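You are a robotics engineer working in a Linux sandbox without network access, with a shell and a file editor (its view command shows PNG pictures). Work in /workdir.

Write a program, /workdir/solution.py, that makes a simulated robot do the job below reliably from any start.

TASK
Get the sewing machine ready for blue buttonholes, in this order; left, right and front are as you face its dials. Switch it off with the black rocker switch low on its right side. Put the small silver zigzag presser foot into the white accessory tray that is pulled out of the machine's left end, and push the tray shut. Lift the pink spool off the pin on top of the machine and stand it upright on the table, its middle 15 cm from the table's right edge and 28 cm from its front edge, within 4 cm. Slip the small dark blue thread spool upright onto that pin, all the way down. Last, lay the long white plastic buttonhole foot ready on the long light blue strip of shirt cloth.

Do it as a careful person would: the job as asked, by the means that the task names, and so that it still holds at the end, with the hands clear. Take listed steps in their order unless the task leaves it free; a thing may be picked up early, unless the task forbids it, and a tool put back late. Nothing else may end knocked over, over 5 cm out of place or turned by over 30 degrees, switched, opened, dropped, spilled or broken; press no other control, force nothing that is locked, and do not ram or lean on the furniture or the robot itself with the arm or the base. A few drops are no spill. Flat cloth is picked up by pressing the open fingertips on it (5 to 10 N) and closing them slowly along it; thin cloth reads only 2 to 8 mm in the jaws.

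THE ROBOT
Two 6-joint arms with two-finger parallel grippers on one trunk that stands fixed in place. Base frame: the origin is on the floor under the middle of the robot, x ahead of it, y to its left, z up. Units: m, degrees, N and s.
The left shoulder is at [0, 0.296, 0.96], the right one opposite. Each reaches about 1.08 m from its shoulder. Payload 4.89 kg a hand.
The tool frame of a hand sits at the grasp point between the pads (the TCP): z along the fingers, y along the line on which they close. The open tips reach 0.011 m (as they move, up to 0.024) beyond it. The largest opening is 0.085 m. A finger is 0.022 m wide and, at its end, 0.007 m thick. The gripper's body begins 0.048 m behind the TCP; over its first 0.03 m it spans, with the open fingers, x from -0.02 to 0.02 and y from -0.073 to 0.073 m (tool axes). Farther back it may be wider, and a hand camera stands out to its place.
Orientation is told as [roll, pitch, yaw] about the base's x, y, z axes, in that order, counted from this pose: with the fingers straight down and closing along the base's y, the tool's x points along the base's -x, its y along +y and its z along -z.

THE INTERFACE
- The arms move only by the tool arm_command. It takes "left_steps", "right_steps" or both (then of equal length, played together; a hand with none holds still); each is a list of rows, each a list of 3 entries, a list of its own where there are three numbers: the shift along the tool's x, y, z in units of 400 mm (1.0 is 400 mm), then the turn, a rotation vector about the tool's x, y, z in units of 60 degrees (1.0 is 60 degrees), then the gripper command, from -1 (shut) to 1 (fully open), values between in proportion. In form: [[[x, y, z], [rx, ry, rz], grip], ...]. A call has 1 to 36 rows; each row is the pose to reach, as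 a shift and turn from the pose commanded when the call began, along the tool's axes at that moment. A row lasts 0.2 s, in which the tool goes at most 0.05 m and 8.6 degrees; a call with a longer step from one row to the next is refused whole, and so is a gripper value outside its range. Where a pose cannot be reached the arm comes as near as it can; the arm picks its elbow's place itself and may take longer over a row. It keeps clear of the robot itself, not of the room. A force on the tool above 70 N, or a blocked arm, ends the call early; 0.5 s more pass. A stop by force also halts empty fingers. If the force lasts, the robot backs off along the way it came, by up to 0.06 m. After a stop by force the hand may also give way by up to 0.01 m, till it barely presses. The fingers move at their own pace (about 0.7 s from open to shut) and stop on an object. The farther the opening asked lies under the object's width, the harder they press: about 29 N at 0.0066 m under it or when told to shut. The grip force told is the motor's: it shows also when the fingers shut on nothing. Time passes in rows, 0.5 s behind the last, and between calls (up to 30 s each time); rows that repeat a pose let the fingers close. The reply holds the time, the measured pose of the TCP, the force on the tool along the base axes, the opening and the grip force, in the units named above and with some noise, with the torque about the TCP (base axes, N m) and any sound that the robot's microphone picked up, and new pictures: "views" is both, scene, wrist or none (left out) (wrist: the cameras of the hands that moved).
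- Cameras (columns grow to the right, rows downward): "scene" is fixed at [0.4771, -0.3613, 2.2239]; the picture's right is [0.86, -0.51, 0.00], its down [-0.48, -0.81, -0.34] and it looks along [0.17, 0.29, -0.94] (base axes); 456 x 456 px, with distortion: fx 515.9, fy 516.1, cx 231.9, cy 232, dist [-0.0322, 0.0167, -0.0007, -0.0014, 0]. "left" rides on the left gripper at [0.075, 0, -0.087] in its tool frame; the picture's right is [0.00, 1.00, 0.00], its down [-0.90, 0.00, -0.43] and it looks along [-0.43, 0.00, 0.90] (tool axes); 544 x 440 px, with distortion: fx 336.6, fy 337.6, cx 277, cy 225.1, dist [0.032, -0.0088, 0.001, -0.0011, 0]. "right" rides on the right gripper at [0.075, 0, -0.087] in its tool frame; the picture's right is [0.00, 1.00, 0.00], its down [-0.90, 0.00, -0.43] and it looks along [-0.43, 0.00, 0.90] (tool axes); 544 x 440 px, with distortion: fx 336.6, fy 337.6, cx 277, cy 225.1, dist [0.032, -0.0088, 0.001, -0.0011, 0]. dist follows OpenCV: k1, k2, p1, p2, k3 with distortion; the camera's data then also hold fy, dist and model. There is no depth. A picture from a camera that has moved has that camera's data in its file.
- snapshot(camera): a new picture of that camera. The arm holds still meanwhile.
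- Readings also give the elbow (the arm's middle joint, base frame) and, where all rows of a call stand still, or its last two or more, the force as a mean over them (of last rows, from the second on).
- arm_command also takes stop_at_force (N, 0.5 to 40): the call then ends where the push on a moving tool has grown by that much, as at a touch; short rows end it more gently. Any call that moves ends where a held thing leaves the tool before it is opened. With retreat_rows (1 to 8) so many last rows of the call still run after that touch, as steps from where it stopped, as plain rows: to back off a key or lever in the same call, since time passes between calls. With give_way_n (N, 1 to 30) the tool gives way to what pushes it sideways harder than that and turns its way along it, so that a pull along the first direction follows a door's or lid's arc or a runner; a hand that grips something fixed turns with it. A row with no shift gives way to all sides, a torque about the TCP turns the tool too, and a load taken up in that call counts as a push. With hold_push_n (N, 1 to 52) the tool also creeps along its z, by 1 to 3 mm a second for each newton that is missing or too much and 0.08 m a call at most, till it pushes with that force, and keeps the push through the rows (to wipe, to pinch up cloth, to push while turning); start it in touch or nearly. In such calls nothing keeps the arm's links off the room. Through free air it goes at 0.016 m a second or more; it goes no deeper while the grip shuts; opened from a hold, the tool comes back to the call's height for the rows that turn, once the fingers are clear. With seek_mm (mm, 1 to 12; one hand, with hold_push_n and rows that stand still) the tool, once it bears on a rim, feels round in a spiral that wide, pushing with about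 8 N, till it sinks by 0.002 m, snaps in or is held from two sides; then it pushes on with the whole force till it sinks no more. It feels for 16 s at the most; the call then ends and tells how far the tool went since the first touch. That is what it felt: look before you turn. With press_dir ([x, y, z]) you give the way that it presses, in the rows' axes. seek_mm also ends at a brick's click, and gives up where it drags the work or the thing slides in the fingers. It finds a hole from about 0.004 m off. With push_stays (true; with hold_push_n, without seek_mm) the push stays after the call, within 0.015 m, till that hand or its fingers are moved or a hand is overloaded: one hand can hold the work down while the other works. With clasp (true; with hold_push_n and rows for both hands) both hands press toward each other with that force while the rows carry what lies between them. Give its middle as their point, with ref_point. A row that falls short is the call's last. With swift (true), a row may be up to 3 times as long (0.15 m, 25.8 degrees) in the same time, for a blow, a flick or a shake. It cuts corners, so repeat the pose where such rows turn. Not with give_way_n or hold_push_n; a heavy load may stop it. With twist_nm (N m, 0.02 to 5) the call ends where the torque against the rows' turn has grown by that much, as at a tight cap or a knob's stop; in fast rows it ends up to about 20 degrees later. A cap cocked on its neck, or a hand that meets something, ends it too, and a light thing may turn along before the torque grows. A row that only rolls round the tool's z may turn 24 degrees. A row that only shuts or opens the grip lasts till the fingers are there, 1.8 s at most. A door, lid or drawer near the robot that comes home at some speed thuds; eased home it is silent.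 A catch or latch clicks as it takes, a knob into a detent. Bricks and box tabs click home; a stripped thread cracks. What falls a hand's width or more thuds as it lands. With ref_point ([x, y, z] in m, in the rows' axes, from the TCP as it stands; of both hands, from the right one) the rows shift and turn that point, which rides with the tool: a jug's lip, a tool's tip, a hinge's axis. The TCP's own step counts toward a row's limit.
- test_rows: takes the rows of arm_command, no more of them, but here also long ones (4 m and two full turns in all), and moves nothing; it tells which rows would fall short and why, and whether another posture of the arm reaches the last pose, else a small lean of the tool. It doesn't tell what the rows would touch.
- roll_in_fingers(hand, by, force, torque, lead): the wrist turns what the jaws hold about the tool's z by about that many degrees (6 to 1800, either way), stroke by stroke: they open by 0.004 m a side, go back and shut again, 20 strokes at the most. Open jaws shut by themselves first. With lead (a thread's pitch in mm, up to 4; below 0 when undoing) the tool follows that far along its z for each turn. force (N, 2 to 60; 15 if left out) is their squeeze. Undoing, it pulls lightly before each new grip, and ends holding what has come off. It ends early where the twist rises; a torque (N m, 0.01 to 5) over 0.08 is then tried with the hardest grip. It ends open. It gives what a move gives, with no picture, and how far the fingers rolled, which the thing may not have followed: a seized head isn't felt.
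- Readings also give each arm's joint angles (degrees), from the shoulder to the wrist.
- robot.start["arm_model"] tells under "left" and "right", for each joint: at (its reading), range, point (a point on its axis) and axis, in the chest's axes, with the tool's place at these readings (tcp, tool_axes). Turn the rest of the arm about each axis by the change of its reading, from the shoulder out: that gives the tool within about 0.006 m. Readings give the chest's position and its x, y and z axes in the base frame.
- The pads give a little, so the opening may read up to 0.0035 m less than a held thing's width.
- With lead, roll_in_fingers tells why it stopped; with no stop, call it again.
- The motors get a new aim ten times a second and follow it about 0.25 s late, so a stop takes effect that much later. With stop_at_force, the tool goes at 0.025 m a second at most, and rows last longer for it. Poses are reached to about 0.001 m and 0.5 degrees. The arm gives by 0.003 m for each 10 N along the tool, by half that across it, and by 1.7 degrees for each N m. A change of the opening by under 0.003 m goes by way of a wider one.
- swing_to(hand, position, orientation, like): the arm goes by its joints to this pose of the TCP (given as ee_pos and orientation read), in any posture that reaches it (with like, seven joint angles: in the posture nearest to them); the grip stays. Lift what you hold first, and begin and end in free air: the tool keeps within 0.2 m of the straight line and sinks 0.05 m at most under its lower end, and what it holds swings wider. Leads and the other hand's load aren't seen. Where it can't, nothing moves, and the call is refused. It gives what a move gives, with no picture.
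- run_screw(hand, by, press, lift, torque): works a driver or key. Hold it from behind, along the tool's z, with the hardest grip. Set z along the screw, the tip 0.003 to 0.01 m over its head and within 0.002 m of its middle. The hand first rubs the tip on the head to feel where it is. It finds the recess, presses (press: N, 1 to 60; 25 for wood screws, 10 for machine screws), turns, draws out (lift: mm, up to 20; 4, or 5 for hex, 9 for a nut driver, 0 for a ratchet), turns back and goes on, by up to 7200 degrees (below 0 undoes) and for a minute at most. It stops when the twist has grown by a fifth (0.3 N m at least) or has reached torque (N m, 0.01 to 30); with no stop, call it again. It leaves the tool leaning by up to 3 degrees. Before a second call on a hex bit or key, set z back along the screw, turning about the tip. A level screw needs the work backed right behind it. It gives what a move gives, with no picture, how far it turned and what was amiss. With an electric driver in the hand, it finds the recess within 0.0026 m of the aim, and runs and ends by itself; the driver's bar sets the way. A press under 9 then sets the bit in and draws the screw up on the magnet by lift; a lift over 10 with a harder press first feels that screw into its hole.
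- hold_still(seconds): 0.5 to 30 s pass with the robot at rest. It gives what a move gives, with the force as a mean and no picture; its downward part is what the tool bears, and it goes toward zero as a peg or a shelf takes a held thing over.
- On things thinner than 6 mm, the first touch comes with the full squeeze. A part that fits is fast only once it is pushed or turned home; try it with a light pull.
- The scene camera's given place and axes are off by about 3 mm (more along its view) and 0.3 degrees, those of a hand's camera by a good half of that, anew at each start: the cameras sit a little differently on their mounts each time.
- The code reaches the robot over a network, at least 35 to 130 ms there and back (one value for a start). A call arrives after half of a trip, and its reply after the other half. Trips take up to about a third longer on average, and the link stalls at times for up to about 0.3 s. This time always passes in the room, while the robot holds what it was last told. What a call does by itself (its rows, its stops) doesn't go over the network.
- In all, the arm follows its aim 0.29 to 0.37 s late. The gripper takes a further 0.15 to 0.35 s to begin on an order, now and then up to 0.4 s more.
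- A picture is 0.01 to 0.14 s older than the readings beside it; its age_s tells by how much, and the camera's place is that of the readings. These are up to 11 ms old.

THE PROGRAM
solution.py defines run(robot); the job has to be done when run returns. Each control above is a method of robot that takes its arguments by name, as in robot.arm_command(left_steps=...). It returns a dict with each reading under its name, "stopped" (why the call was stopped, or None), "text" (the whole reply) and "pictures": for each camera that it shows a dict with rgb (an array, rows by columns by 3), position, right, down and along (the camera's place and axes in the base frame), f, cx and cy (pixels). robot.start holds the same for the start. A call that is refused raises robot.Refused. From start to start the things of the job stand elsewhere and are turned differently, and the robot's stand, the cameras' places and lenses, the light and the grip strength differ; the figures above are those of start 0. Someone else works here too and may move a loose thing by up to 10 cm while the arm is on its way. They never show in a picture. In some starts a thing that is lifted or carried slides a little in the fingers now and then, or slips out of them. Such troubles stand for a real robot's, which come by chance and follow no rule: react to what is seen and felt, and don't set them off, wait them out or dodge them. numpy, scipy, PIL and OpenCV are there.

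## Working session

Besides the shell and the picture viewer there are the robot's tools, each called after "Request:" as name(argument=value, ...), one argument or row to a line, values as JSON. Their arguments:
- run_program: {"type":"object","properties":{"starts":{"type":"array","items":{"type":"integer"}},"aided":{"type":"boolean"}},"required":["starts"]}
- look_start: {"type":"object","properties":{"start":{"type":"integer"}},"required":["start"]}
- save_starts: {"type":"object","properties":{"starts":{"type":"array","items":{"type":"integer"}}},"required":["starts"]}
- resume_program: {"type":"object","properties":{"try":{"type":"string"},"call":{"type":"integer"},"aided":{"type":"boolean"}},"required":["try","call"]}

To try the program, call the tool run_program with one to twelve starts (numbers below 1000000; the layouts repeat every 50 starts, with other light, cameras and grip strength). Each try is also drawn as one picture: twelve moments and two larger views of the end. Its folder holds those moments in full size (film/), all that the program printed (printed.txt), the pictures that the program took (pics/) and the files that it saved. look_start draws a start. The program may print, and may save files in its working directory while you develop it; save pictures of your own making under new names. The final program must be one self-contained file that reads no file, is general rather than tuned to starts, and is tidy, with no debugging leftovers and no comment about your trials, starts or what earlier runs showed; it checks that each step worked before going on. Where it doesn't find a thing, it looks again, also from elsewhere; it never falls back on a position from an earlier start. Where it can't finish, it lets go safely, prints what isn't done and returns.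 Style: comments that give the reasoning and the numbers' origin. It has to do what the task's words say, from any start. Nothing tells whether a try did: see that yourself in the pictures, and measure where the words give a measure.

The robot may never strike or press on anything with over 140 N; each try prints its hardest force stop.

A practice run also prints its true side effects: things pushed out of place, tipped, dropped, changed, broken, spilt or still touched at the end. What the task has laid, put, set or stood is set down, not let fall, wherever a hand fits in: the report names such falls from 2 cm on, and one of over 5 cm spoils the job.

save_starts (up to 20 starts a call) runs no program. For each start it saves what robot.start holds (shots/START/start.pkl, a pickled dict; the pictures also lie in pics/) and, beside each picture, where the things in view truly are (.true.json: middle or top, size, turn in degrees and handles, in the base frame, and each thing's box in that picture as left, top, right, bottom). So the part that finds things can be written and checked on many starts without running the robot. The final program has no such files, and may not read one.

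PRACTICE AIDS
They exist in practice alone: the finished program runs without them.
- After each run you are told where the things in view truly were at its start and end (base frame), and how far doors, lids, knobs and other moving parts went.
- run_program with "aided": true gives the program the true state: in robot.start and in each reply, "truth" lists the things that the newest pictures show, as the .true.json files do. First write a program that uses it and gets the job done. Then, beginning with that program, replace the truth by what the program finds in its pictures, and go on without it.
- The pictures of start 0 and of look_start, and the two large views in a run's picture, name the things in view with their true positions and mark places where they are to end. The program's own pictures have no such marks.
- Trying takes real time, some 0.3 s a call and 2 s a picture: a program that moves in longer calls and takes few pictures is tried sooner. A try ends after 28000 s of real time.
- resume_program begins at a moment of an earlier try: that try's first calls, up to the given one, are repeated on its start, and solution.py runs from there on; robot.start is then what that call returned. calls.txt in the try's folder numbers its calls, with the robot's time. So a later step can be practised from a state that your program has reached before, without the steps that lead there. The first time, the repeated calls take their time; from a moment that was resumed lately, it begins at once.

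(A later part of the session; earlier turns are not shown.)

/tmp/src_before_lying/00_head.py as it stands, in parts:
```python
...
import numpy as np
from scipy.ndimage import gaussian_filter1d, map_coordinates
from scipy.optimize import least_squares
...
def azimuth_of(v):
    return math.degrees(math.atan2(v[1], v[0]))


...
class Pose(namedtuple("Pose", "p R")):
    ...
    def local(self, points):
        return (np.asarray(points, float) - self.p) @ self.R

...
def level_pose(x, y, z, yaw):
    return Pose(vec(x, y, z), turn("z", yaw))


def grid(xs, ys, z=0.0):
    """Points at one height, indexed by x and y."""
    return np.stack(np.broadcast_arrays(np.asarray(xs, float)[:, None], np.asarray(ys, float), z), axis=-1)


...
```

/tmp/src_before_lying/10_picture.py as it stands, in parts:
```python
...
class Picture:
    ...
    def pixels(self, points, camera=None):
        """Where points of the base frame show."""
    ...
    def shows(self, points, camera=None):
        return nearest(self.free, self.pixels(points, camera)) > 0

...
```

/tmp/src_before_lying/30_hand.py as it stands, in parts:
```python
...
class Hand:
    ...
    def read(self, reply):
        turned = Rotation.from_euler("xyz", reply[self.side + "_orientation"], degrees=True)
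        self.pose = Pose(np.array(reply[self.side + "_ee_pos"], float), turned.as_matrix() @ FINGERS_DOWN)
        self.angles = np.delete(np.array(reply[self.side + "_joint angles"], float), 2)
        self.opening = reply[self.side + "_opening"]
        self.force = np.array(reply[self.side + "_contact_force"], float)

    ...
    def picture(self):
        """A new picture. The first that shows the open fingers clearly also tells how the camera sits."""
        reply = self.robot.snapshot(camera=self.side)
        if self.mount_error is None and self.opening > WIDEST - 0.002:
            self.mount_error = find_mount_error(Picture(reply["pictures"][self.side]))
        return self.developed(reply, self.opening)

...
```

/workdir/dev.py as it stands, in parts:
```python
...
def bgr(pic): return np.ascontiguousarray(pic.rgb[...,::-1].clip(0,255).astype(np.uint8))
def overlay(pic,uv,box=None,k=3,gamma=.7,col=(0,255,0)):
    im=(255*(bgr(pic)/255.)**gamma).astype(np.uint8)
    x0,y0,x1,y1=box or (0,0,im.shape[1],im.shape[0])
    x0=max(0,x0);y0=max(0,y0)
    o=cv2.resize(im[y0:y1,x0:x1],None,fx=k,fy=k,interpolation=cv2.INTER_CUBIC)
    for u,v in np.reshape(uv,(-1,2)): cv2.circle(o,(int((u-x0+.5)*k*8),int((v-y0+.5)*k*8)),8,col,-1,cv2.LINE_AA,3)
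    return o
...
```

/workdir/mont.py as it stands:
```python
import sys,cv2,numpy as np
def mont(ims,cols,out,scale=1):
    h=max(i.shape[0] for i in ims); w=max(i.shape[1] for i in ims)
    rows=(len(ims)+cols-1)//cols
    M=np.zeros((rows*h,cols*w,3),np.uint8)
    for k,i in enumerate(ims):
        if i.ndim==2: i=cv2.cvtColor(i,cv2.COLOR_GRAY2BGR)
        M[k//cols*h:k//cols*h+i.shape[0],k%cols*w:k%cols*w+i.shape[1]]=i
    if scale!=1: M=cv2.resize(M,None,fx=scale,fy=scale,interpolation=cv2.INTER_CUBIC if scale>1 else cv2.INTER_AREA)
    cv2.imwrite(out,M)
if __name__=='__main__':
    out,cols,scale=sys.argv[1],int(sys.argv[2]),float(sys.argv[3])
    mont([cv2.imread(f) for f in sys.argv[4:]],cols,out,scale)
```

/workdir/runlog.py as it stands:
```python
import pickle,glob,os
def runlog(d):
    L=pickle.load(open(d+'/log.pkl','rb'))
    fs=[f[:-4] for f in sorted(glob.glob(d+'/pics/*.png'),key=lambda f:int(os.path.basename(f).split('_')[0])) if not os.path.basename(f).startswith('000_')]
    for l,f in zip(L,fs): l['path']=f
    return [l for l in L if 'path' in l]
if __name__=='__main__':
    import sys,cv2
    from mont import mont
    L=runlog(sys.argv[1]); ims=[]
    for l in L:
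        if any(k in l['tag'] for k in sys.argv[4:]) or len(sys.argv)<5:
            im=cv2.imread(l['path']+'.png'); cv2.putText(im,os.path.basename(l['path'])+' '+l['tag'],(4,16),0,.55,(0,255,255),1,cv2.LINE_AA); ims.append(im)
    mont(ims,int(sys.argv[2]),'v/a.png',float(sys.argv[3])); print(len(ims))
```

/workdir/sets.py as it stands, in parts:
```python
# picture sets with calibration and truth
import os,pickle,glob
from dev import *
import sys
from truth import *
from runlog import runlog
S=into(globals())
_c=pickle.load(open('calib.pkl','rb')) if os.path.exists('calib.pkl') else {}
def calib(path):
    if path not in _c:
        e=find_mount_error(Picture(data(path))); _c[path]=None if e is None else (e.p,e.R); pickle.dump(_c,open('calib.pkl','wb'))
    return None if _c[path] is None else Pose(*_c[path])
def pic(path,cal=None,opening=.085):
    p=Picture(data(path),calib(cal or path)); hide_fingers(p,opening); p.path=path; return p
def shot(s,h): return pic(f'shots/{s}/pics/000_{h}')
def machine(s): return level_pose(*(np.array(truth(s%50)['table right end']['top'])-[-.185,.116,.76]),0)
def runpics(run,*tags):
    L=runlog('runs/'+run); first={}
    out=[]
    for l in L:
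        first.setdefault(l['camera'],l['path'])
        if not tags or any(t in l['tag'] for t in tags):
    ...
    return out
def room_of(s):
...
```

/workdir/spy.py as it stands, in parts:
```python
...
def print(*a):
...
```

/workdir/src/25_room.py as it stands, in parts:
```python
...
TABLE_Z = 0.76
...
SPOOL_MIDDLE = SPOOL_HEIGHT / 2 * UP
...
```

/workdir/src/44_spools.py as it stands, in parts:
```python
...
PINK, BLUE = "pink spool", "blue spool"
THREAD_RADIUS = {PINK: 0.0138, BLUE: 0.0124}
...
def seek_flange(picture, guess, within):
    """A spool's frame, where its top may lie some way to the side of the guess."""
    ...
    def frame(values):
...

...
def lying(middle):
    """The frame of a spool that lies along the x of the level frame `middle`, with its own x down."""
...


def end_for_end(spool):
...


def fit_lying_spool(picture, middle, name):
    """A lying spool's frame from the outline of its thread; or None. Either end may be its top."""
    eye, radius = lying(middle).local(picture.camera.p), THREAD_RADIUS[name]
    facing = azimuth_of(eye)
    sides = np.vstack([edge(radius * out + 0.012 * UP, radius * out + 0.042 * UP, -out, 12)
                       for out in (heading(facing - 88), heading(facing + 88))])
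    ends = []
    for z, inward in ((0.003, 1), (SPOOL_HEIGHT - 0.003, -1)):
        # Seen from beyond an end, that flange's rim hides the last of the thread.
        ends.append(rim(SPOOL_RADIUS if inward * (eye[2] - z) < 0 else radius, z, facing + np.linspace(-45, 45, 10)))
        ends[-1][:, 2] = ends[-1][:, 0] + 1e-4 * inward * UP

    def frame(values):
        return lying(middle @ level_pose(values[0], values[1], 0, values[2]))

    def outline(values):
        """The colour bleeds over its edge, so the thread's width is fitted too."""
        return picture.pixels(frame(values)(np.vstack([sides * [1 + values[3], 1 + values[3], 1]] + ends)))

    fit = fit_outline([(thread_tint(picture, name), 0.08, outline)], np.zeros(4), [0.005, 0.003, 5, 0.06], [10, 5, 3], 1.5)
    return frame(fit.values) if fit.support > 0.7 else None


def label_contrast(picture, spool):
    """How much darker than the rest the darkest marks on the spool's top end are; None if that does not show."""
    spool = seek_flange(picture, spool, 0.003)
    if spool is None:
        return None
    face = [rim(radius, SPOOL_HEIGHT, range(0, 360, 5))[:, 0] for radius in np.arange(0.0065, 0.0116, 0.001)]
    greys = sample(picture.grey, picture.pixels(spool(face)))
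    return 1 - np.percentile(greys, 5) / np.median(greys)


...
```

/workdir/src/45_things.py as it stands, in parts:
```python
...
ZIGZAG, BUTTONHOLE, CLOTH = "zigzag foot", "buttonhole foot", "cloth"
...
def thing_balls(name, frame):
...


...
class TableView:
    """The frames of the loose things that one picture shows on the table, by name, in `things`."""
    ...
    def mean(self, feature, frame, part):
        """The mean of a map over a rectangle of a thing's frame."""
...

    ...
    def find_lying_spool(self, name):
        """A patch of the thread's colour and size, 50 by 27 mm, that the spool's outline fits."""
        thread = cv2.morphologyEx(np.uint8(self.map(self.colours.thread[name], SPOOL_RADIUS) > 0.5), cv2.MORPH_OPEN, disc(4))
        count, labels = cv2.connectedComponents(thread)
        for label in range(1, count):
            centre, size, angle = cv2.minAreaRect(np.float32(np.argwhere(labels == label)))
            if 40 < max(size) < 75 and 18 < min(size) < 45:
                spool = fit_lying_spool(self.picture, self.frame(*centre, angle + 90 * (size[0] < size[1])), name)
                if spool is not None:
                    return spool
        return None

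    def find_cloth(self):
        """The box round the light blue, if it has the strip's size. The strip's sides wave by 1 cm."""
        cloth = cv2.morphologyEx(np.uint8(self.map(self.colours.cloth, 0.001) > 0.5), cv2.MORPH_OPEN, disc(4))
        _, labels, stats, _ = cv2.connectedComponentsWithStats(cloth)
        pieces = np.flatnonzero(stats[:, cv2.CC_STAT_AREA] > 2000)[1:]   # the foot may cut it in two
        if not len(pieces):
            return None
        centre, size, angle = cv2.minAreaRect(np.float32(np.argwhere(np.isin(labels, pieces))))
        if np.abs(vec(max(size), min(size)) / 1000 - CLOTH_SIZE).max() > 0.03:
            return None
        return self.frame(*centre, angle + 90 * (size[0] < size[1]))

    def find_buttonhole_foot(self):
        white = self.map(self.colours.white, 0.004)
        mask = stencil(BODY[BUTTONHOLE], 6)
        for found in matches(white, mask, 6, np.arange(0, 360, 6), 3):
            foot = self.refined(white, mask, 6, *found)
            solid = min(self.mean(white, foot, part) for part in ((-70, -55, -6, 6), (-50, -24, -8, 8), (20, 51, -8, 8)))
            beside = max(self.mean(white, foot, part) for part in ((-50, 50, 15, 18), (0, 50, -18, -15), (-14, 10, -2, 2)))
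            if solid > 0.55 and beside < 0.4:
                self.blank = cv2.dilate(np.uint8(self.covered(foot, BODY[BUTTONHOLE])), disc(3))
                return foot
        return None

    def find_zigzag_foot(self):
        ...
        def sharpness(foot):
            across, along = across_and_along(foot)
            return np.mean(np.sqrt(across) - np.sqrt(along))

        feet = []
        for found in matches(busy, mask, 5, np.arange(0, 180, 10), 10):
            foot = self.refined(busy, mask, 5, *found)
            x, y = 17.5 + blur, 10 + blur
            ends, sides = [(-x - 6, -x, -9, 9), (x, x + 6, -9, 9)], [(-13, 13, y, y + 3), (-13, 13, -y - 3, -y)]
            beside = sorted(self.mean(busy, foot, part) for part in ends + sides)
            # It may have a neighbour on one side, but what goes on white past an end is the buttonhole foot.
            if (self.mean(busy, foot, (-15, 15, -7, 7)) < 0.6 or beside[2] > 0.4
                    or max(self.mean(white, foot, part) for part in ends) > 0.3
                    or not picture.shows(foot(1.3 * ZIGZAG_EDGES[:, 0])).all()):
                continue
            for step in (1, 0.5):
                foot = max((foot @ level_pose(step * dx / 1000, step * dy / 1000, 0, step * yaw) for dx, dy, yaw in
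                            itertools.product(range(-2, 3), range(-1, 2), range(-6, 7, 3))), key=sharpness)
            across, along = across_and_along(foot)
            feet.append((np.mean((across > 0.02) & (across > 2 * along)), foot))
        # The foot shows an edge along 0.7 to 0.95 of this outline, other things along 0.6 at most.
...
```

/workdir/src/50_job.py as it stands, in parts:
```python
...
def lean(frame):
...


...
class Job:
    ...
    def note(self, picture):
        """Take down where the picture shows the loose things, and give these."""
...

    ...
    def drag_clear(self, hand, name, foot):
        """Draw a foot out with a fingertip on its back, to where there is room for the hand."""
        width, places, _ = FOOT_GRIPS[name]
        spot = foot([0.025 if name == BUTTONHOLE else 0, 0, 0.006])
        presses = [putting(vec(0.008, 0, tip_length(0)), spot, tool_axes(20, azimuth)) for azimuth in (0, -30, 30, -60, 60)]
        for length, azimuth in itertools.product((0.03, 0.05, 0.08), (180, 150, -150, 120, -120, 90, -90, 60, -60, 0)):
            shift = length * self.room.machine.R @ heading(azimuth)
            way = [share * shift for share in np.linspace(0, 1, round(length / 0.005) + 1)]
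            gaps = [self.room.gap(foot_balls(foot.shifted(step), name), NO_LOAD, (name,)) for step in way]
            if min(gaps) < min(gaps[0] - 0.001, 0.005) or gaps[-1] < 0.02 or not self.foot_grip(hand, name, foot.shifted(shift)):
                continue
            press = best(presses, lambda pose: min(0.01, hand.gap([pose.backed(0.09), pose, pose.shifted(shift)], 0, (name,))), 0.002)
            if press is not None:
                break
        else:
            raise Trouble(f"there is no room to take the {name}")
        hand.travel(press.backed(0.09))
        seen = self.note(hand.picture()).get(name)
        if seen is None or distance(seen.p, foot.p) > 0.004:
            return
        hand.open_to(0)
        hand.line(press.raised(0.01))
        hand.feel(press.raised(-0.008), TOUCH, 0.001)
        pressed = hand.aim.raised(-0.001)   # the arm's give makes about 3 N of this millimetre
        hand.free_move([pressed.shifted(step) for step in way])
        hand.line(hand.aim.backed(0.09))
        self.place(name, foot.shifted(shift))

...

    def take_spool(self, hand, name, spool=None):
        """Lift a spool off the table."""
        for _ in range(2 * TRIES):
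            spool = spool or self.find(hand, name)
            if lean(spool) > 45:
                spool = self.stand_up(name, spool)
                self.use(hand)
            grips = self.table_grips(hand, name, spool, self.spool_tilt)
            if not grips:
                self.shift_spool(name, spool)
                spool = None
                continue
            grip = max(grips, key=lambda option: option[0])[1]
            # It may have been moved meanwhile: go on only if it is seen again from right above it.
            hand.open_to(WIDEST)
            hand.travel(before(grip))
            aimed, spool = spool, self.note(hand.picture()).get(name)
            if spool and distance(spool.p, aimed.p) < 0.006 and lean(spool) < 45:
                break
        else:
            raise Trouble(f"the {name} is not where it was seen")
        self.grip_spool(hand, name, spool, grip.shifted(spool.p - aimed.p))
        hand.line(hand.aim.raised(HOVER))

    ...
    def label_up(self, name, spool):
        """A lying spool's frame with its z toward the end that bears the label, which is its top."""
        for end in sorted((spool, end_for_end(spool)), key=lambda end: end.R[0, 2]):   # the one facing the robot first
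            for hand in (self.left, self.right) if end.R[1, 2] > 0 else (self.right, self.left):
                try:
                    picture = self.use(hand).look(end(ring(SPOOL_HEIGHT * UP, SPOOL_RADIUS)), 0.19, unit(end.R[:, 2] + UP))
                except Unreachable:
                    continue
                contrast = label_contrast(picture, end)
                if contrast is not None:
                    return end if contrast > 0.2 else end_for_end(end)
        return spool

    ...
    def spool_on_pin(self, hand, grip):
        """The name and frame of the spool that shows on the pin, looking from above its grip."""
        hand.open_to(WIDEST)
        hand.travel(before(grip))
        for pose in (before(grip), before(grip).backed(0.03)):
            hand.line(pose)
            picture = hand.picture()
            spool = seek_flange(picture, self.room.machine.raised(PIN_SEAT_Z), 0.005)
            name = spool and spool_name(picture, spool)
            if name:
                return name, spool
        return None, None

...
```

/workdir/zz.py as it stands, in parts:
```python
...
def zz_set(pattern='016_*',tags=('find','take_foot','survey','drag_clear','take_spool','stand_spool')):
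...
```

```bash
cd /workdir; sed 's/  */ /g' runs/018_start4/spy.txt | cut -c1-200 | sed -n '/TOPPLED/,$p' | head -50; python3 runlog.py runs/018_start4 4 0.8 correct_pink; python3 - <<'E'
import cv2
im=cv2.imread('v/a.png'); cv2.imwrite('v/a.png',im[:704])
E
```

```text
 TOPPLED pink spool [0.458 0.064 0.76 ] -106
 36 75.8 r 1 [0.448, 0.0512, 0.8721] [-51.8, -25.9, 102.9] F [0.7, 0.0, -0.2] w 0.0852 find
 38 81.5 r 19 [0.3402, 0.0339, 0.9123] [0.1, 49.9, -165.1] F [-0.1, -0.9, 0.1] w 0.0852 find
 39 snapshot right correct_pink_spool/find
 = note blue [0.54 0.047] err [ 1.8 -0.3] | butt [0.61 0.139] err [-0.1 0.6] -0 | clot [0.385 0.115] err [ 2.6 -0.1] | pink [0.477 0.023] err [ 0.7 -0.6] LYING 76 (tilt 90) | zigz [0.471 0.261] err [ 
 41 91.9 r 22 [0.4712, 0.001, 0.8731] [0.0, -29.9, 75.0] F [-0.5, 0.3, -0.5] w 0.0852 label_up
 42 snapshot right correct_pink_spool/stand_up/label_up
 = label_contrast 0.32593971 0.1s
 44 94.2 r 2 [0.4709, -0.0048, 0.8561] [0.0, -32.0, 76.2] F [0.2, 0.4, 0.3] w 0.0852 grip_from_above
 ! MOVED thread spool [([0.483, 0.05, 0.775], 90), ([0.538, 0.047, 0.787], 0)] -> [0.496, 0.086, 0.775] 90
 45 snapshot right correct_pink_spool/stand_up/grip_from_above
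 = note blue [0.539 0.048] err [0.5 1.1] | butt -? | clot -? | pink -? | zigz -? 4.0s
Trouble: the pink spool is not where it was seen.
 47 104.7 r 20 [0.3452, 0.0228, 0.9289] [0.2, 40.0, -179.8] F [0.4, -0.2, -0.3] w 0.0852 find
 ! MOVED thread spool [([0.496, 0.086, 0.775], 90), ([0.538, 0.047, 0.787], 0)] -> [0.511, 0.131, 0.775] 90
 48 snapshot right correct_pink_spool/find
 = note blue [0.539 0.047] err [ 1.2 -0.5] | butt [0.609 0.138] err [-1. -0.4] -0 | clot [0.385 0.114] err [ 2.6 -0.7] | pink [0.504 0.105] err [ 1.1 -0.6] LYING 72 (tilt 90) | zigz -? 3.7s
 50 114.5 r 20 [0.4971, 0.0819, 0.8737] [-0.2, -29.8, 75.2] F [-0.3, -0.3, 0.2] w 0.0852 label_up
 51 snapshot right correct_pink_spool/stand_up/label_up
 = label_contrast 0.2535109 0.1s
 53 116.8 r 2 [0.4945, 0.0767, 0.8552] [0.0, -32.1, 72.2] F [1.0, 0.8, -1.1] w 0.0852 grip_from_above
 54 snapshot right correct_pink_spool/stand_up/grip_from_above
 = note blue -? | butt -? | clot -? | pink -? | zigz -? 3.8s
Trouble: the pink spool is not where it was seen.
 56 125.8 r 13 [0.4717, 0.106, 0.9766] [0.2, -10.3, 0.1] F [-1.1, 0.1, 0.1] w 0.0852 find
 57 snapshot right correct_pink_spool/find
 = note blue [0.538 0.047] err [ 0.2 -0.2] | butt [0.609 0.14 ] err [-1.1 1.6] 1 | clot -? | pink [0.503 0.105] err [ 0.2 -0. ] LYING 73 (tilt 90) | zigz [0.47 0.261] err [0.7 0. ] 1 3.7s
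 59 134.1 r 13 [0.4956, 0.0791, 0.8595] [0.1, -20.2, 74.9] F [-0.2, -0.1, 0.6] w 0.0852 label_up
 60 snapshot right correct_pink_spool/stand_up/label_up
 = label_contrast 0.2624436 0.0s
 62 136.9 r 5 [0.4934, 0.0764, 0.8561] [-0.1, -31.9, 72.9] F [0.0, -0.1, 0.0] w 0.0852 grip_from_above
 63 snapshot right correct_pink_spool/stand_up/grip_from_above
 = note blue -? | butt -? | clot -? | pink -? | zigz -? 3.8s
Trouble: the pink spool is not where it was seen.
 65 145.8 r 13 [0.4704, 0.1053, 0.9765] [0.2, -9.9, 0.1] F [-1.1, 0.4, -0.3] w 0.0852 find
 66 snapshot right correct_pink_spool/find
 = note blue [0.538 0.047] err [ 0.3 -0.1] | butt [0.609 0.14 ] err [-1.1 1.6] 1 | clot -? | pink [0.503 0.105] err [0.3 0.1] LYING 73 (tilt 90) | zigz [0.47 0.262] err [1. 0.6] 0 3.6s
 68 154.0 r 13 [0.4972, 0.08, 0.8594] [0.0, -19.9, 74.8] F [-0.8, 0.5, 0.6] w 0.0852 label_up
 69 snapshot right correct_pink_spool/stand_up/label_up
 = label_contrast 0.23464036 0.1s
 71 157.2 r 5 [0.4941, 0.076, 0.8553] [0.1, -32.0, 72.6] F [0.0, -0.2, -0.4] w 0.0852 grip_from_above
 72 snapshot right correct_pink_spool/stand_up/grip_from_above
 = note blue -? | butt -? | clot -? | pink -? | zigz -? 5.2s
Trouble: the pink spool is not where it was seen.
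 74 168.2 r 13 [0.4707, 0.1049, 0.9758] [0.0, -10.2, -0.1] F [-0.3, -0.4, 0.0] w 0.0852 find
 75 snapshot right correct_pink_spool/find
 = note blue [0.538 0.047] err [0.1 0. ] | butt [0.609 0.14 ] err [-1.1 1.6] 1 | clot -? | pink [0.503 0.105] err [0.1 0.1] LYING 72 (tilt 90) | zigz [0.47 0.262] err [0.5 0.6] 1 3.9s
 77 177.1 r 13 [0.4955, 0.0795, 0.8597] [0.1, -20.0, 75.0] F [-0.4, -0.1, -1.2] w 0.0852 label_up
 78 snapshot right correct_pink_spool/stand_up/label_up
 = label_contrast 0.23687339 0.1s
18
```

View /workdir/v/a.png

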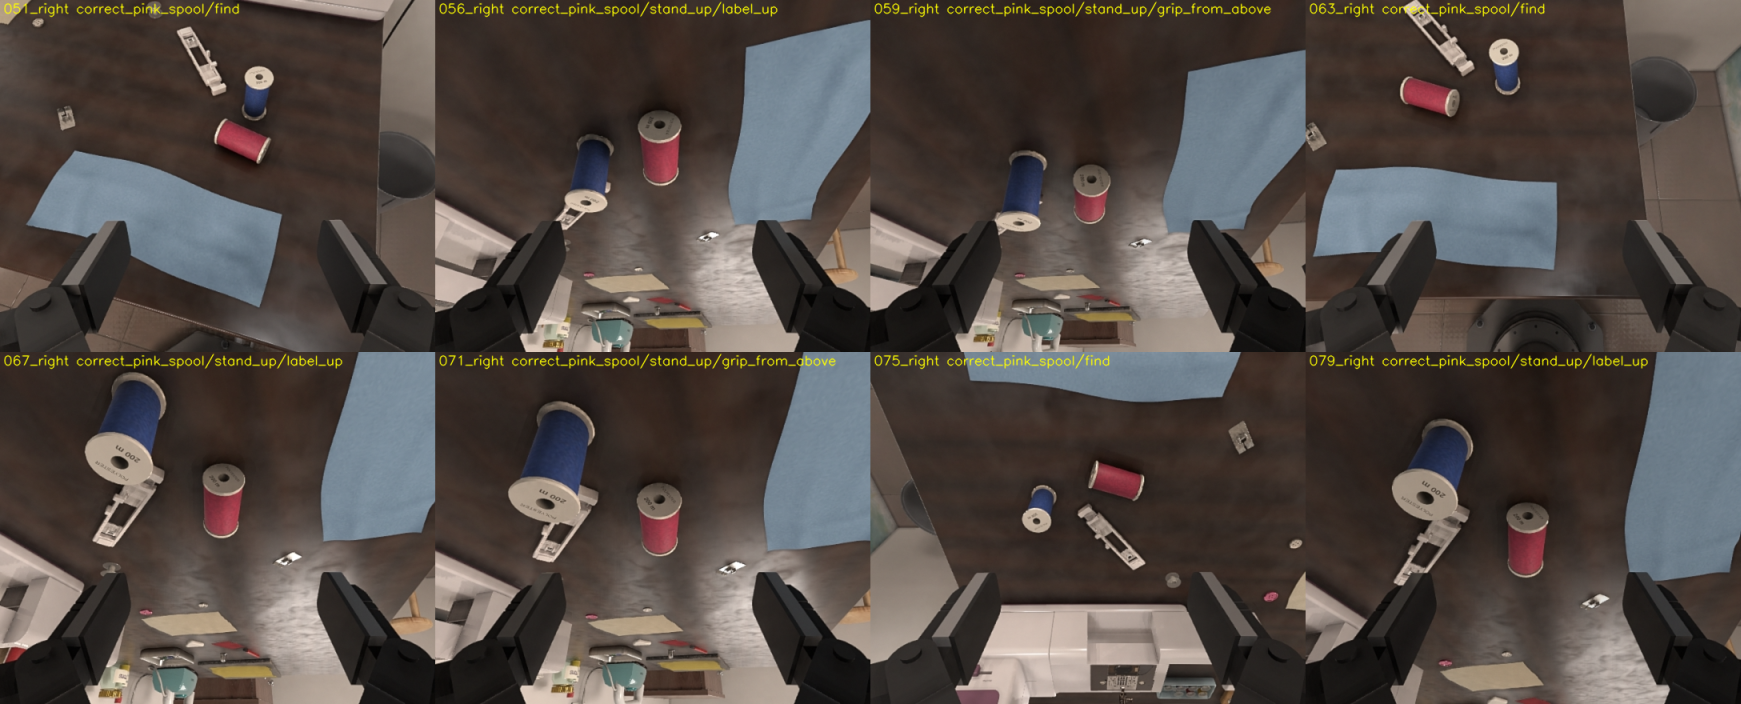

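```bash
cd /workdir; python3 - <<'E'
p='src/44_spools.py'; s=open(p).read()
s=s.replace('''def fit_lying_spool(picture, middle, name):
    """A lying spool's frame from the outline of its thread; or None. Either end may be its top."""
    eye, radius = lying(middle).local(picture.camera.p), THREAD_RADIUS[name]
''','''def fit_lying_spool(picture, guess, name):
    """A lying spool's frame from the outline of its thread, close to a guess; or None."""
    middle = level_pose(*guess(SPOOL_MIDDLE)[:2], TABLE_Z, azimuth_of(guess.R[:, 2]))
    eye, radius = lying(middle).local(picture.camera.p), THREAD_RADIUS[name]
''')
open(p,'w').write(s)
p='src/45_things.py'; s=open(p).read()
s=s.replace("self.frame(*centre, angle + 90 * (size[0] < size[1])), name)","lying(self.frame(*centre, angle + 90 * (size[0] < size[1]))), name)")
open(p,'w').write(s)
p='src/50_job.py'; s=open(p).read()
s=s.replace('''        seen = self.note(hand.picture()).get(name)
        shift = seen and seen(SPOOL_MIDDLE) - spool(SPOOL_MIDDLE)
''','''        picture = hand.picture()
        seen = fit_lying_spool(picture, spool, name) if lean(spool) > 45 else seek_flange(picture, spool, 0.005)
        shift = seen and (seen(SPOOL_MIDDLE) - spool(SPOOL_MIDDLE)) * [1, 1, 0]
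''')
open(p,'w').write(s)
E
cat > t15.py <<'E'
from sets import *
from mont import mont
ims=[]
def face(p,sp,tag):
    s=seek_flange(p,sp,.003)
    if s is None: print('none',tag); return
    g=s(grid(np.arange(-.018,.018,.00025),np.arange(-.018,.018,.00025),.054))
    im=cv2.remap(bgr(p),np.float32(p.pixels(g)),None,cv2.INTER_CUBIC); im=np.uint8(np.clip(im*(200/np.median(im[40:100,40:100])),0,255))
    cv2.putText(im,f"{tag} {label_contrast(p,sp):.2f}",(2,12),0,.45,(0,255,255),1,cv2.LINE_AA); ims.append(im)
for p in runpics('018_start4','label_up','grip_from')[2:8]:
    t=[t for t in p.log['truth'] if t['name']=='thread spool' and t['tilt']>45][0]
    sp=lying(level_pose(*t['centre'][:2],.76,72-180)); f=fit_lying_spool(p,sp,PINK); print(f and (f(SPOOL_MIDDLE)-t['centre']).round(4))
    if f: face(p,f,'L')
p=pic('runs/017_start2/pics/180_right'); face(p,fit_lying_spool(p,lying(level_pose(.724,.427,.76,142)),PINK),'B')
for run in glob.glob('runs/016_*'):
    for p in runpics(run[5:],'take_spool')[1:2]:
        t=min([t for t in p.log['truth'] if t['name']=='thread spool'],key=lambda t:np.linalg.norm(p.camera.p-t['centre']))
        face(p,level_pose(*t['centre'][:2],.76,0),run[14:])
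mont(ims,10,'v/a.png',1.1)
E
python3 t15.py
```

```text
[ 0.0004 -0.0003  0.    ]
[ 0.0002 -0.0005  0.    ]
[ 0.0005 -0.0002  0.    ]
[ 0.0004 -0.0001  0.    ]
[ 0.0005 -0.0001  0.    ]
[ 0.0001 -0.0001  0.    ]
```

View /workdir/v/a.png

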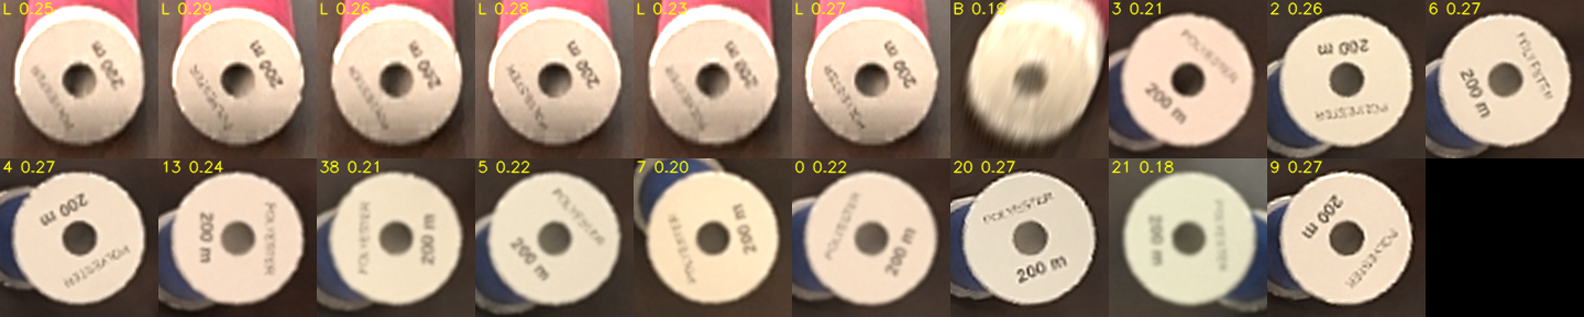

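```bash
cd /workdir; python3 - <<'E'
p='src/44_spools.py'; s=open(p).read()
s=s.replace('''    return 1 - np.percentile(greys, 5) / np.median(greys)
''','''    # A line of print spans 70 degrees at most; shading is wider.
    return np.percentile(1 - greys / grey_closing(greys, size=(1, 15), mode="wrap"), 95)
''')
s=s.replace("How much darker than the rest the darkest marks on the spool's top end are;","How much darker than their ground the marks on the spool's top end are;")
open(p,'w').write(s)
p='src/00_head.py'; s=open(p).read()
s=s.replace("gaussian_filter1d, map_coordinates","gaussian_filter1d, grey_closing, map_coordinates")
open(p,'w').write(s)
p='src/50_job.py'; s=open(p).read()
s=s.replace("return end if contrast > 0.2 else end_for_end(end)","return end if contrast > 0.12 else end_for_end(end)")
open(p,'w').write(s)
E
sed -i "s/; ims.append(im)/; ims.append(im); print(tag,round(float(label_contrast(p,sp)),2),end=' | ')/" t15.py; python3 t15.py | grep '|' | sed 's/\[.*//' | tr '\n' ' '; bash mk.sh e8.py
```

```text
L 0.22 |  L 0.25 |  L 0.23 |  L 0.26 |  L 0.21 |  L 0.27 | B 0.08 | 3 0.21 | 2 0.27 | 6 0.28 | 4 0.27 | 13 0.24 | 38 0.2 | 5 0.21 | 7 0.21 | 0 0.21 | 20 0.28 | 21 0.17 | 9 0.28 |  
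```

Request:
run_program(
  starts=[4],
  aided=true,
)

```text
start 4: the program crashed; ended at 303 s after 116 calls; force stops 0; side effects: spool pink tipped; picture: runs/019_start4/film.png
truly, at the start (base frame, m): power switch middle [0.774, -0.099, 0.818], turned to 12.0 degrees (shut -12.0, open 12.0); zigzag presser foot middle [0.469, 0.261, 0.763], turned 127.0 degrees; accessory tray top [0.779, 0.262, 0.782], turned -90.0 degrees; accessory tray middle [0.771, 0.304, 0.812], slid to 0.1 (shut 0.0, open 0.1); thread spool middle [0.82, -0.026, 1.081], turned -59.0 degrees; table right end top [0.635, 0.09, 0.76], turned -90.0 degrees; thread spool middle [0.535, 0.048, 0.787], turned -60.0 degrees; spool pin top [0.82, -0.026, 1.054], turned -90.0 degrees; white buttonhole foot middle [0.61, 0.138, 0.764], turned 129.0 degrees; shirt placket strip middle [0.382, 0.115, 0.761]; stitch dial middle [0.731, -0.046, 1.0], turned to -60.0 degrees (shut -100.0, open 100.0); winder spindle middle [0.776, -0.056, 1.06], turned to -0.0 degrees (shut 0.0, open 360.0); bobbin winder middle [0.776, -0.049, 1.056], slid to 0.0 (shut 0.0, open 0.01)
truly, at the end (base frame, m): power switch middle [0.774, -0.099, 0.818], turned to 12.0 degrees (shut -12.0, open 12.0); zigzag presser foot middle [0.469, 0.261, 0.763], turned 127.0 degrees; accessory tray top [0.779, 0.262, 0.782], turned -90.0 degrees; accessory tray middle [0.771, 0.304, 0.812], slid to 0.1 (shut 0.0, open 0.1); thread spool middle [0.704, 0.336, 0.775], turned -142.0 degrees; table right end top [0.635, 0.09, 0.76], turned -90.0 degrees; thread spool middle [0.535, 0.048, 0.787], turned -60.0 degrees; spool pin top [0.82, -0.026, 1.054], turned -90.0 degrees; white buttonhole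 foot middle [0.61, 0.138, 0.764], turned 129.0 degrees; shirt placket strip middle [0.382, 0.115, 0.761]; large button middle [0.715, 0.385, 0.761], turned -77.0 degrees; small button middle [0.61, 0.378, 0.761], turned -27.0 degrees; cotton sample piece middle [0.67, 0.482, 0.76]; spare bobbin middle [0.778, 0.28, 0.788], turned -72.0 degrees; spare bobbin middle [0.675, 0.225, 0.766], turned -52.0 degrees; thread bobbin middle [0.774, 0.249, 0.789], turned -44.0 degrees
truly, parts that move: power switch turns from -12 (shut) to 12 (open) degrees: 12 at the start, 12 to 12 on the way, 12 at the end; accessory tray slides from 0 (shut) to 100 (open) mm: 100 at the start, 100 to 100 on the way, 100 at the end; stitch dial turns from -100 (shut) to 100 (open) degrees: -60 at the start, -60 to -60 on the way, -60 at the end; winder spindle turns from 0 (shut) to 360 (open) degrees: -0 at the start, -0 to -0 on the way, -0 at the end; bobbin winder slides from 0 (shut) to 10 (open) mm: 0 at the start, 0 to 0 on the way, 0 at the end; thread tension dial turns from -50 (shut) to 50 (open) degrees: -0 at the start, -0 to -0 on the way, -0 at the end; reverse key slides from 0 (shut) to 3 (open) mm: -0 at the start, -0 to -0 on the way, -0 at the end; hand wheel turns from 0 (shut) to 360 (open) degrees: 0 at the start, 0 to 0 on the way, -0 at the end
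Trouble: the pink spool is not where it was seen.
Trouble: there is no room to take the pink spool.
Trouble: there is no room to take the pink spool.
Trouble: there is no room to take the pink spool.
Trouble: there is no room to take the pink spool.
Trouble: there is no room to take the pink spool.
Traceback (most recent call last):
  File "solution.py", line 2108, in run
    topple(j,h,rng); j.attempt(j.correct_pink_spool); tilts()
                     ~~~~~~~~~^^^^^^^^^^^^^^^^^^^^^^
  File "solution.py", line 1969, in attempt
    return step()
  File "solution.py", line 1892, in correct_pink_spool
    spool = self.stand_up(PINK, spool)
  File "solution.py", line 1819, in stand_up
    spool = self.shift_spool(name, spool)
  File "solution.py", line 1836, in shift_spool
    raise Trouble(f"there is no room to take the {name}")
<run_path>.Trouble: there is no room to take the pink spool
```

```bash
cd /workdir; sed 's/  */ /g' runs/019_start4/spy.txt | grep -v "snapshot" | cut -c1-150 | sed -n '/TOPPLED/,$p' | head -60
```

```text
 TOPPLED pink spool [0.578 0.22 0.76 ] -48
 36 84.0 r 1 [0.5834, 0.2048, 0.8716] [-51.3, -26.0, 161.0] F [0.6, 0.2, 0.7] w 0.0848 find
 38 89.2 r 16 [0.4494, 0.1855, 0.9148] [0.3, 39.9, -164.8] F [-0.5, -0.2, 0.2] w 0.0848 find
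 = note blue [0.536 0.047] err [ 1. -1.1] | butt [0.61 0.14] err [-0.1 1.6] -0 | clot -? | pink -? | zigz [0.471 0.261] err [1.7 0.1] 2 4.7s
 41 97.5 r 7 [0.5495, 0.2126, 0.9527] [0.1, 19.9, -164.9] F [0.1, -0.7, -0.8] w 0.0848 find
 = note blue -? | butt [0.61 0.14] err [-0.1 1.6] -0 | clot [0.413 0.135] err [31. 20.] | pink -? | zigz [0.47 0.261] err [ 1.3 -0.2] 1 4.7s
 44 109.2 r 22 [0.5432, 0.206, 0.9575] [-8.6, -9.2, 50.0] F [0.4, -1.1, 0.3] w 0.0848 find
 45 111.6 r 8 [0.5417, 0.2033, 0.9606] [-0.1, -10.3, -0.2] F [-0.8, 0.6, -0.1] w 0.0848 find
 = note blue [0.535 0.048] err [ 0.4 -0.5] | butt [0.609 0.14 ] err [-1.1 1.6] -0 | clot -? | pink [0.713 0.309] err [-7.4 -5.2] LYING 127 (tilt 90) |
 48 122.5 r 21 [0.418, -0.4081, 1.2197] [0.0, -0.2, 0.0] F [-0.3, -0.9, -0.1] w 0.0848 label_up
 50 127.3 l 14 [0.668, 0.373, 0.8733] [-0.1, -29.8, -59.9] F [0.2, 0.8, 1.7] w 0.0851 label_up
 = label_contrast None 0.1s
 53 132.2 l 14 [0.4195, 0.4085, 1.2192] [0.0, -0.1, -0.1] F [1.0, 0.7, -1.1] w 0.0851 label_up
 55 137.1 l 14 [0.6618, 0.3763, 0.8563] [0.0, -32.1, -52.2] F [0.1, 0.8, -0.6] w 0.0851 grip_from_above
Trouble: the pink spool is not where it was seen.
 58 142.8 l 14 [0.4202, 0.4095, 1.2184] [-0.2, -0.1, -0.1] F [-0.1, 0.6, 0.0] w 0.0851 pin_grip
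 60 149.1 r 22 [0.6121, 0.0594, 1.0537] [-13.1, 29.4, 139.8] F [-0.1, 0.2, 0.1] w 0.0848 find
 61 151.6 r 9 [0.5804, 0.3102, 0.9292] [0.2, 39.8, -179.9] F [0.6, -0.3, 0.8] w 0.0848 find
 = note blue -? | butt [0.659 0.195] err [48.7 56.6] 18 | clot -? | pink [0.722 0.315] err [ 0.5 -0.2] LYING 129 (tilt 90) | zigz -? 5.6s
 64 164.2 r 25 [0.5104, -0.3594, 1.1969] [-7.5, -0.1, 34.7] F [0.1, -0.2, -0.1] w 0.0848 label_up
 65 166.1 r 6 [0.4195, -0.4092, 1.2186] [-0.1, 0.0, 0.1] F [-0.6, 0.8, -0.4] w 0.0848 label_up
 67 170.8 l 14 [0.6676, 0.3757, 0.86] [-0.2, -19.9, -44.9] F [-1.0, 1.1, -0.9] w 0.0851 label_up
 = label_contrast 0.06059219 0.1s
Trouble: there is no room to take the pink spool.
 70 177.0 l 14 [0.4173, 0.4082, 1.218] [0.0, -0.3, 0.0] F [0.2, -0.6, 0.9] w 0.0851 pin_grip
 72 183.5 r 22 [0.6214, 0.0632, 1.0568] [-13.3, 29.2, 140.2] F [0.4, -0.2, 0.0] w 0.0848 find
 73 186.0 r 9 [0.5874, 0.3143, 0.9296] [0.0, 39.9, -179.9] F [0.3, -0.1, 0.3] w 0.0848 find
 = note blue -? | butt -? | clot -? | pink [0.722 0.315] err [ 0.5 -0.1] LYING 129 (tilt 90) | zigz [0.646 0.167] err [176.5 -93.8] -88 4.6s
 76 197.5 r 25 [0.5136, -0.3582, 1.1975] [-7.5, 0.0, 35.1] F [0.2, -0.4, 0.1] w 0.0848 label_up
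 77 199.5 r 6 [0.4195, -0.4084, 1.2175] [0.0, -0.2, 0.1] F [0.2, -0.9, 1.2] w 0.0848 label_up
 79 204.4 l 14 [0.6681, 0.3754, 0.8592] [-0.1, -19.8, -44.7] F [0.2, -0.2, 0.1] w 0.0851 label_up
 = label_contrast 0.07625457 0.1s
Trouble: there is no room to take the pink spool.
 82 210.0 l 14 [0.4189, 0.4081, 1.2188] [0.1, -0.1, -0.3] F [0.1, -0.2, 0.1] w 0.0851 pin_grip
 84 216.6 r 22 [0.6211, 0.0641, 1.0554] [-13.4, 29.3, 140.0] F [0.3, 0.4, 0.0] w 0.0848 find
 85 219.2 r 9 [0.5875, 0.3145, 0.9287] [0.1, 39.9, -180.0] F [0.1, -0.7, -0.1] w 0.0848 find
 = note blue -? | butt [0.659 0.194] err [48.8 56.1] 18 | clot -? | pink [0.721 0.315] err [ 0.4 -0.1] LYING 129 (tilt 90) | zigz -? 3.8s
 88 229.7 r 25 [0.5139, -0.3592, 1.1988] [-7.5, 0.1, 34.9] F [-0.1, -0.7, -0.2] w 0.0848 label_up
 89 231.6 r 6 [0.4196, -0.4088, 1.2182] [0.1, -0.1, 0.2] F [1.0, 0.0, 0.3] w 0.0848 label_up
 91 236.2 l 14 [0.6658, 0.3762, 0.8602] [0.1, -20.0, -44.9] F [-0.9, 0.4, 0.6] w 0.0851 label_up
 = label_contrast 0.03807436 0.1s
Trouble: there is no room to take the pink spool.
 94 242.0 l 14 [0.4202, 0.4104, 1.2178] [0.1, 0.0, -0.1] F [0.5, 0.3, 0.1] w 0.0851 pin_grip
 96 248.4 r 22 [0.6218, 0.0626, 1.0553] [-13.1, 29.2, 140.2] F [0.1, 1.7, 0.3] w 0.0848 find
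 97 250.9 r 9 [0.5883, 0.315, 0.9276] [0.1, 39.9, 179.9] F [0.4, -0.2, 0.1] w 0.0848 find
 = note blue -? | butt [0.658 0.194] err [48.4 56.3] 18 | clot -? | pink [0.721 0.315] err [ 0.4 -0.2] LYING 129 (tilt 90) | zigz -? 4.7s
 100 262.6 r 25 [0.5125, -0.3592, 1.1973] [-7.7, 0.2, 34.7] F [-0.1, 0.5, 0.7] w 0.0848 label_up
 101 264.5 r 6 [0.4193, -0.4086, 1.2178] [0.2, 0.0, 0.0] F [0.4, 0.4, 0.1] w 0.0848 label_up
 103 269.2 l 14 [0.6689, 0.3752, 0.8597] [-0.2, -20.1, -45.1] F [-0.9, 0.0, -0.2] w 0.0851 label_up
 = label_contrast 0.055696215 0.1s
Trouble: there is no room to take the pink spool.
 106 275.3 l 14 [0.4179, 0.4056, 1.2183] [0.0, -0.1, -0.1] F [-0.5, -0.6, -0.4] w 0.0851 pin_grip
 108 282.2 r 22 [0.6241, 0.0714, 1.0137] [-13.2, 29.5, 140.8] F [-0.2, 0.4, -0.8] w 0.0848 find
 109 284.7 r 9 [0.5883, 0.3142, 0.93] [-0.1, 40.0, 179.8] F [0.0, 0.0, 0.9] w 0.0848 find
 = note blue -? | butt [0.659 0.195] err [49.2 56.7] 18 | clot -? | pink [0.722 0.315] err [0.5 0. ] LYING 129 (tilt 90) | zigz -? 4.7s
 112 296.0 r 25 [0.5183, -0.3593, 1.1921] [-7.8, 0.1, 35.1] F [0.0, -0.3, -0.6] w 0.0848 label_up
 113 298.0 r 6 [0.4196, -0.4081, 1.2191] [0.2, -0.2, 0.0] F [0.2, -0.6, 0.1] w 0.0848 label_up
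 115 302.8 l 14 [0.6694, 0.3763, 0.8603] [-0.1, -19.8, -44.8] F [-0.2, -0.6, 0.6] w 0.0851 label_up
 = label_contrast 0.060553696 0.1s
Trouble: there is no room to take the pink spool.
```

```bash
cd /workdir; cat > t16.py <<'E'
from zz import *
from mont import mont
ims=[]
for p in zz_set('019_*',('find',)):
    if p.log['n'] not in (42,62,74): continue
    v=TableView(p,p.room,{BLUE,PINK,CLOTH,BUTTONHOLE,ZIGZAG})
    uv=[p.pixels(thing_balls(n,f)[:,:3] if n!=CLOTH else f(grid([-.12,0,.12],[-.045,.045])).reshape(-1,3)) for n,f in v.things.items()]
    o=overlay(p,np.vstack(uv),None,1); o[v.colours.white&(p.free>0)]//=np.uint8([1,1,2]); ims.append(o)
mont(ims,3,'v/a.png',1)
E
python3 t16.py
```

```text
(no output)
```

View /workdir/v/a.png

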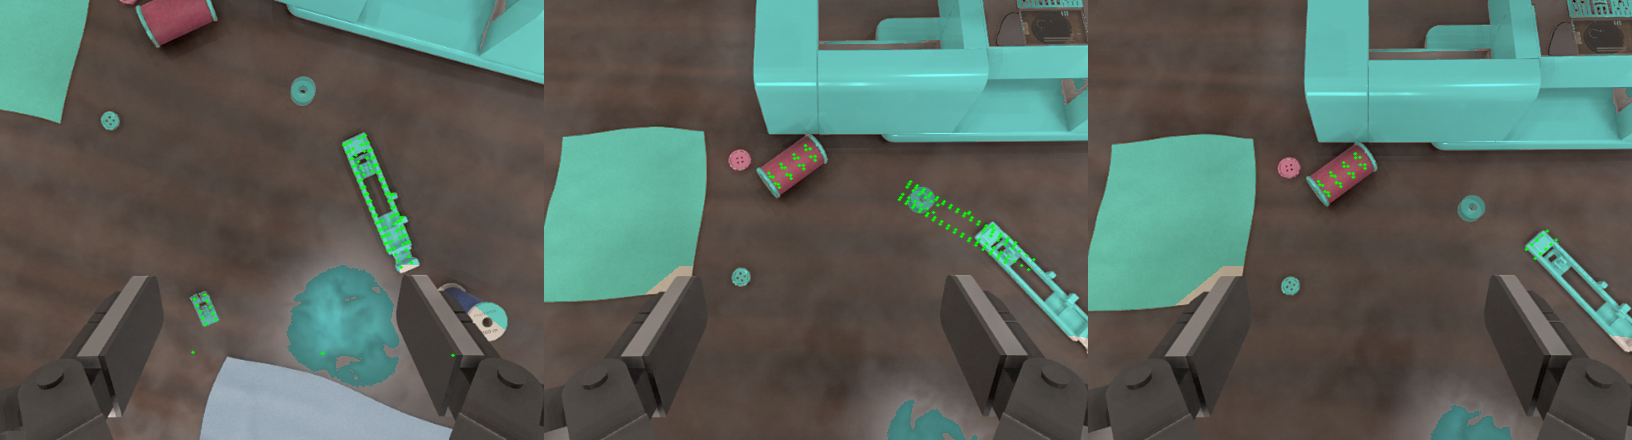

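```bash
cd /workdir; python3 - <<'E'
p='src/45_things.py'; s=open(p).read()
s=s.replace('''        return self.frame(*centre, angle + 90 * (size[0] < size[1]))

    def find_buttonhole_foot''','''        cloth = self.frame(*centre, angle + 90 * (size[0] < size[1]))
        around = cloth(grid(np.linspace(-0.13, 0.13, 14), np.linspace(-0.055, 0.055, 6)))
        return cloth if self.picture.shows(around).mean() > 0.95 else None   # else there may be more of it

    def find_buttonhole_foot''')
s=s.replace('''            solid = min(self.mean(white, foot, part) for part in ((-70, -55, -6, 6), (-50, -24, -8, 8), (20, 51, -8, 8)))
''','''            solid = min(self.mean(white, foot, part) for part in
                        ((-70, -55, -6, 6), (-50, -24, -8, 8), (20, 51, -8, 8), (-18, 14, 8, 9), (-18, 14, -9, -8)))
''')
s=s.replace("[(-x - 6, -x, -9, 9), (x, x + 6, -9, 9)]","[(-x - 6, -x, -12, 12), (x, x + 6, -12, 12)]")
s=s.replace("for part in ends) > 0.3","for part in ends) > 0.15")
open(p,'w').write(s)
E
cat > t17.py <<'E'
from zz import *
import cProfile,pstats
P=list(zz_set('016_start3'))[1:6]
def go():
    for p in P: TableView(p,p.room,{BLUE,PINK,CLOTH,BUTTONHOLE,ZIGZAG})
cProfile.run('go()','/tmp/prof'); pstats.Stats('/tmp/prof').sort_stats('cumtime').print_stats(18)
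E
python3 t17.py | cut -c1-130 | tail -24
```

```text
   Ordered by: cumulative time
   List reduced from 374 to 18 due to restriction <18>

   ncalls  tottime  percall  cumtime  percall filename:lineno(function)
        1    0.000    0.000   21.361   21.361 {built-in method builtins.exec}
        1    0.000    0.000   21.361   21.361 <string>:1(<module>)
        1    0.014    0.014   21.361   21.361 /workdir/t17.py:4(go)
        5    0.004    0.001   21.348    4.270 /workdir/src/45_things.py:56(__init__)
       70    0.058    0.001   14.851    0.212 /workdir/src/45_things.py:37(matches)
     1550   13.672    0.009   13.672    0.009 {filter2D}
        5    0.003    0.001   11.738    2.348 /workdir/src/45_things.py:139(find_buttonhole_foot)
        5    0.025    0.005    6.385    1.277 /workdir/src/45_things.py:152(find_zigzag_foot)
       31    0.215    0.007    3.694    0.119 /workdir/src/45_things.py:71(map)
     3906    1.375    0.000    2.032    0.001 /workdir/src/10_picture.py:22(pixels)
       55    0.002    0.000    1.904    0.035 /workdir/src/45_things.py:93(refined)
       31    0.404    0.013    1.866    0.060 /workdir/src/25_room.py:71(in_sight)
        5    0.001    0.000    1.714    0.343 /workdir/src/45_things.py:100(find_upright_spools)
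    18664    1.554    0.000    1.554    0.000 {method 'reduce' of 'numpy.ufunc' objects}
      817    0.008    0.000    1.248    0.002 {built-in method builtins.max}
     2400    0.022    0.000    1.118    0.000 /workdir/src/45_things.py:170(sharpness)
     2416    0.069    0.000    1.042    0.000 /workdir/src/45_things.py:165(across_and_along)
       20    0.001    0.000    0.849    0.042 /workdir/src/44_spools.py:29(fit_flange)
```

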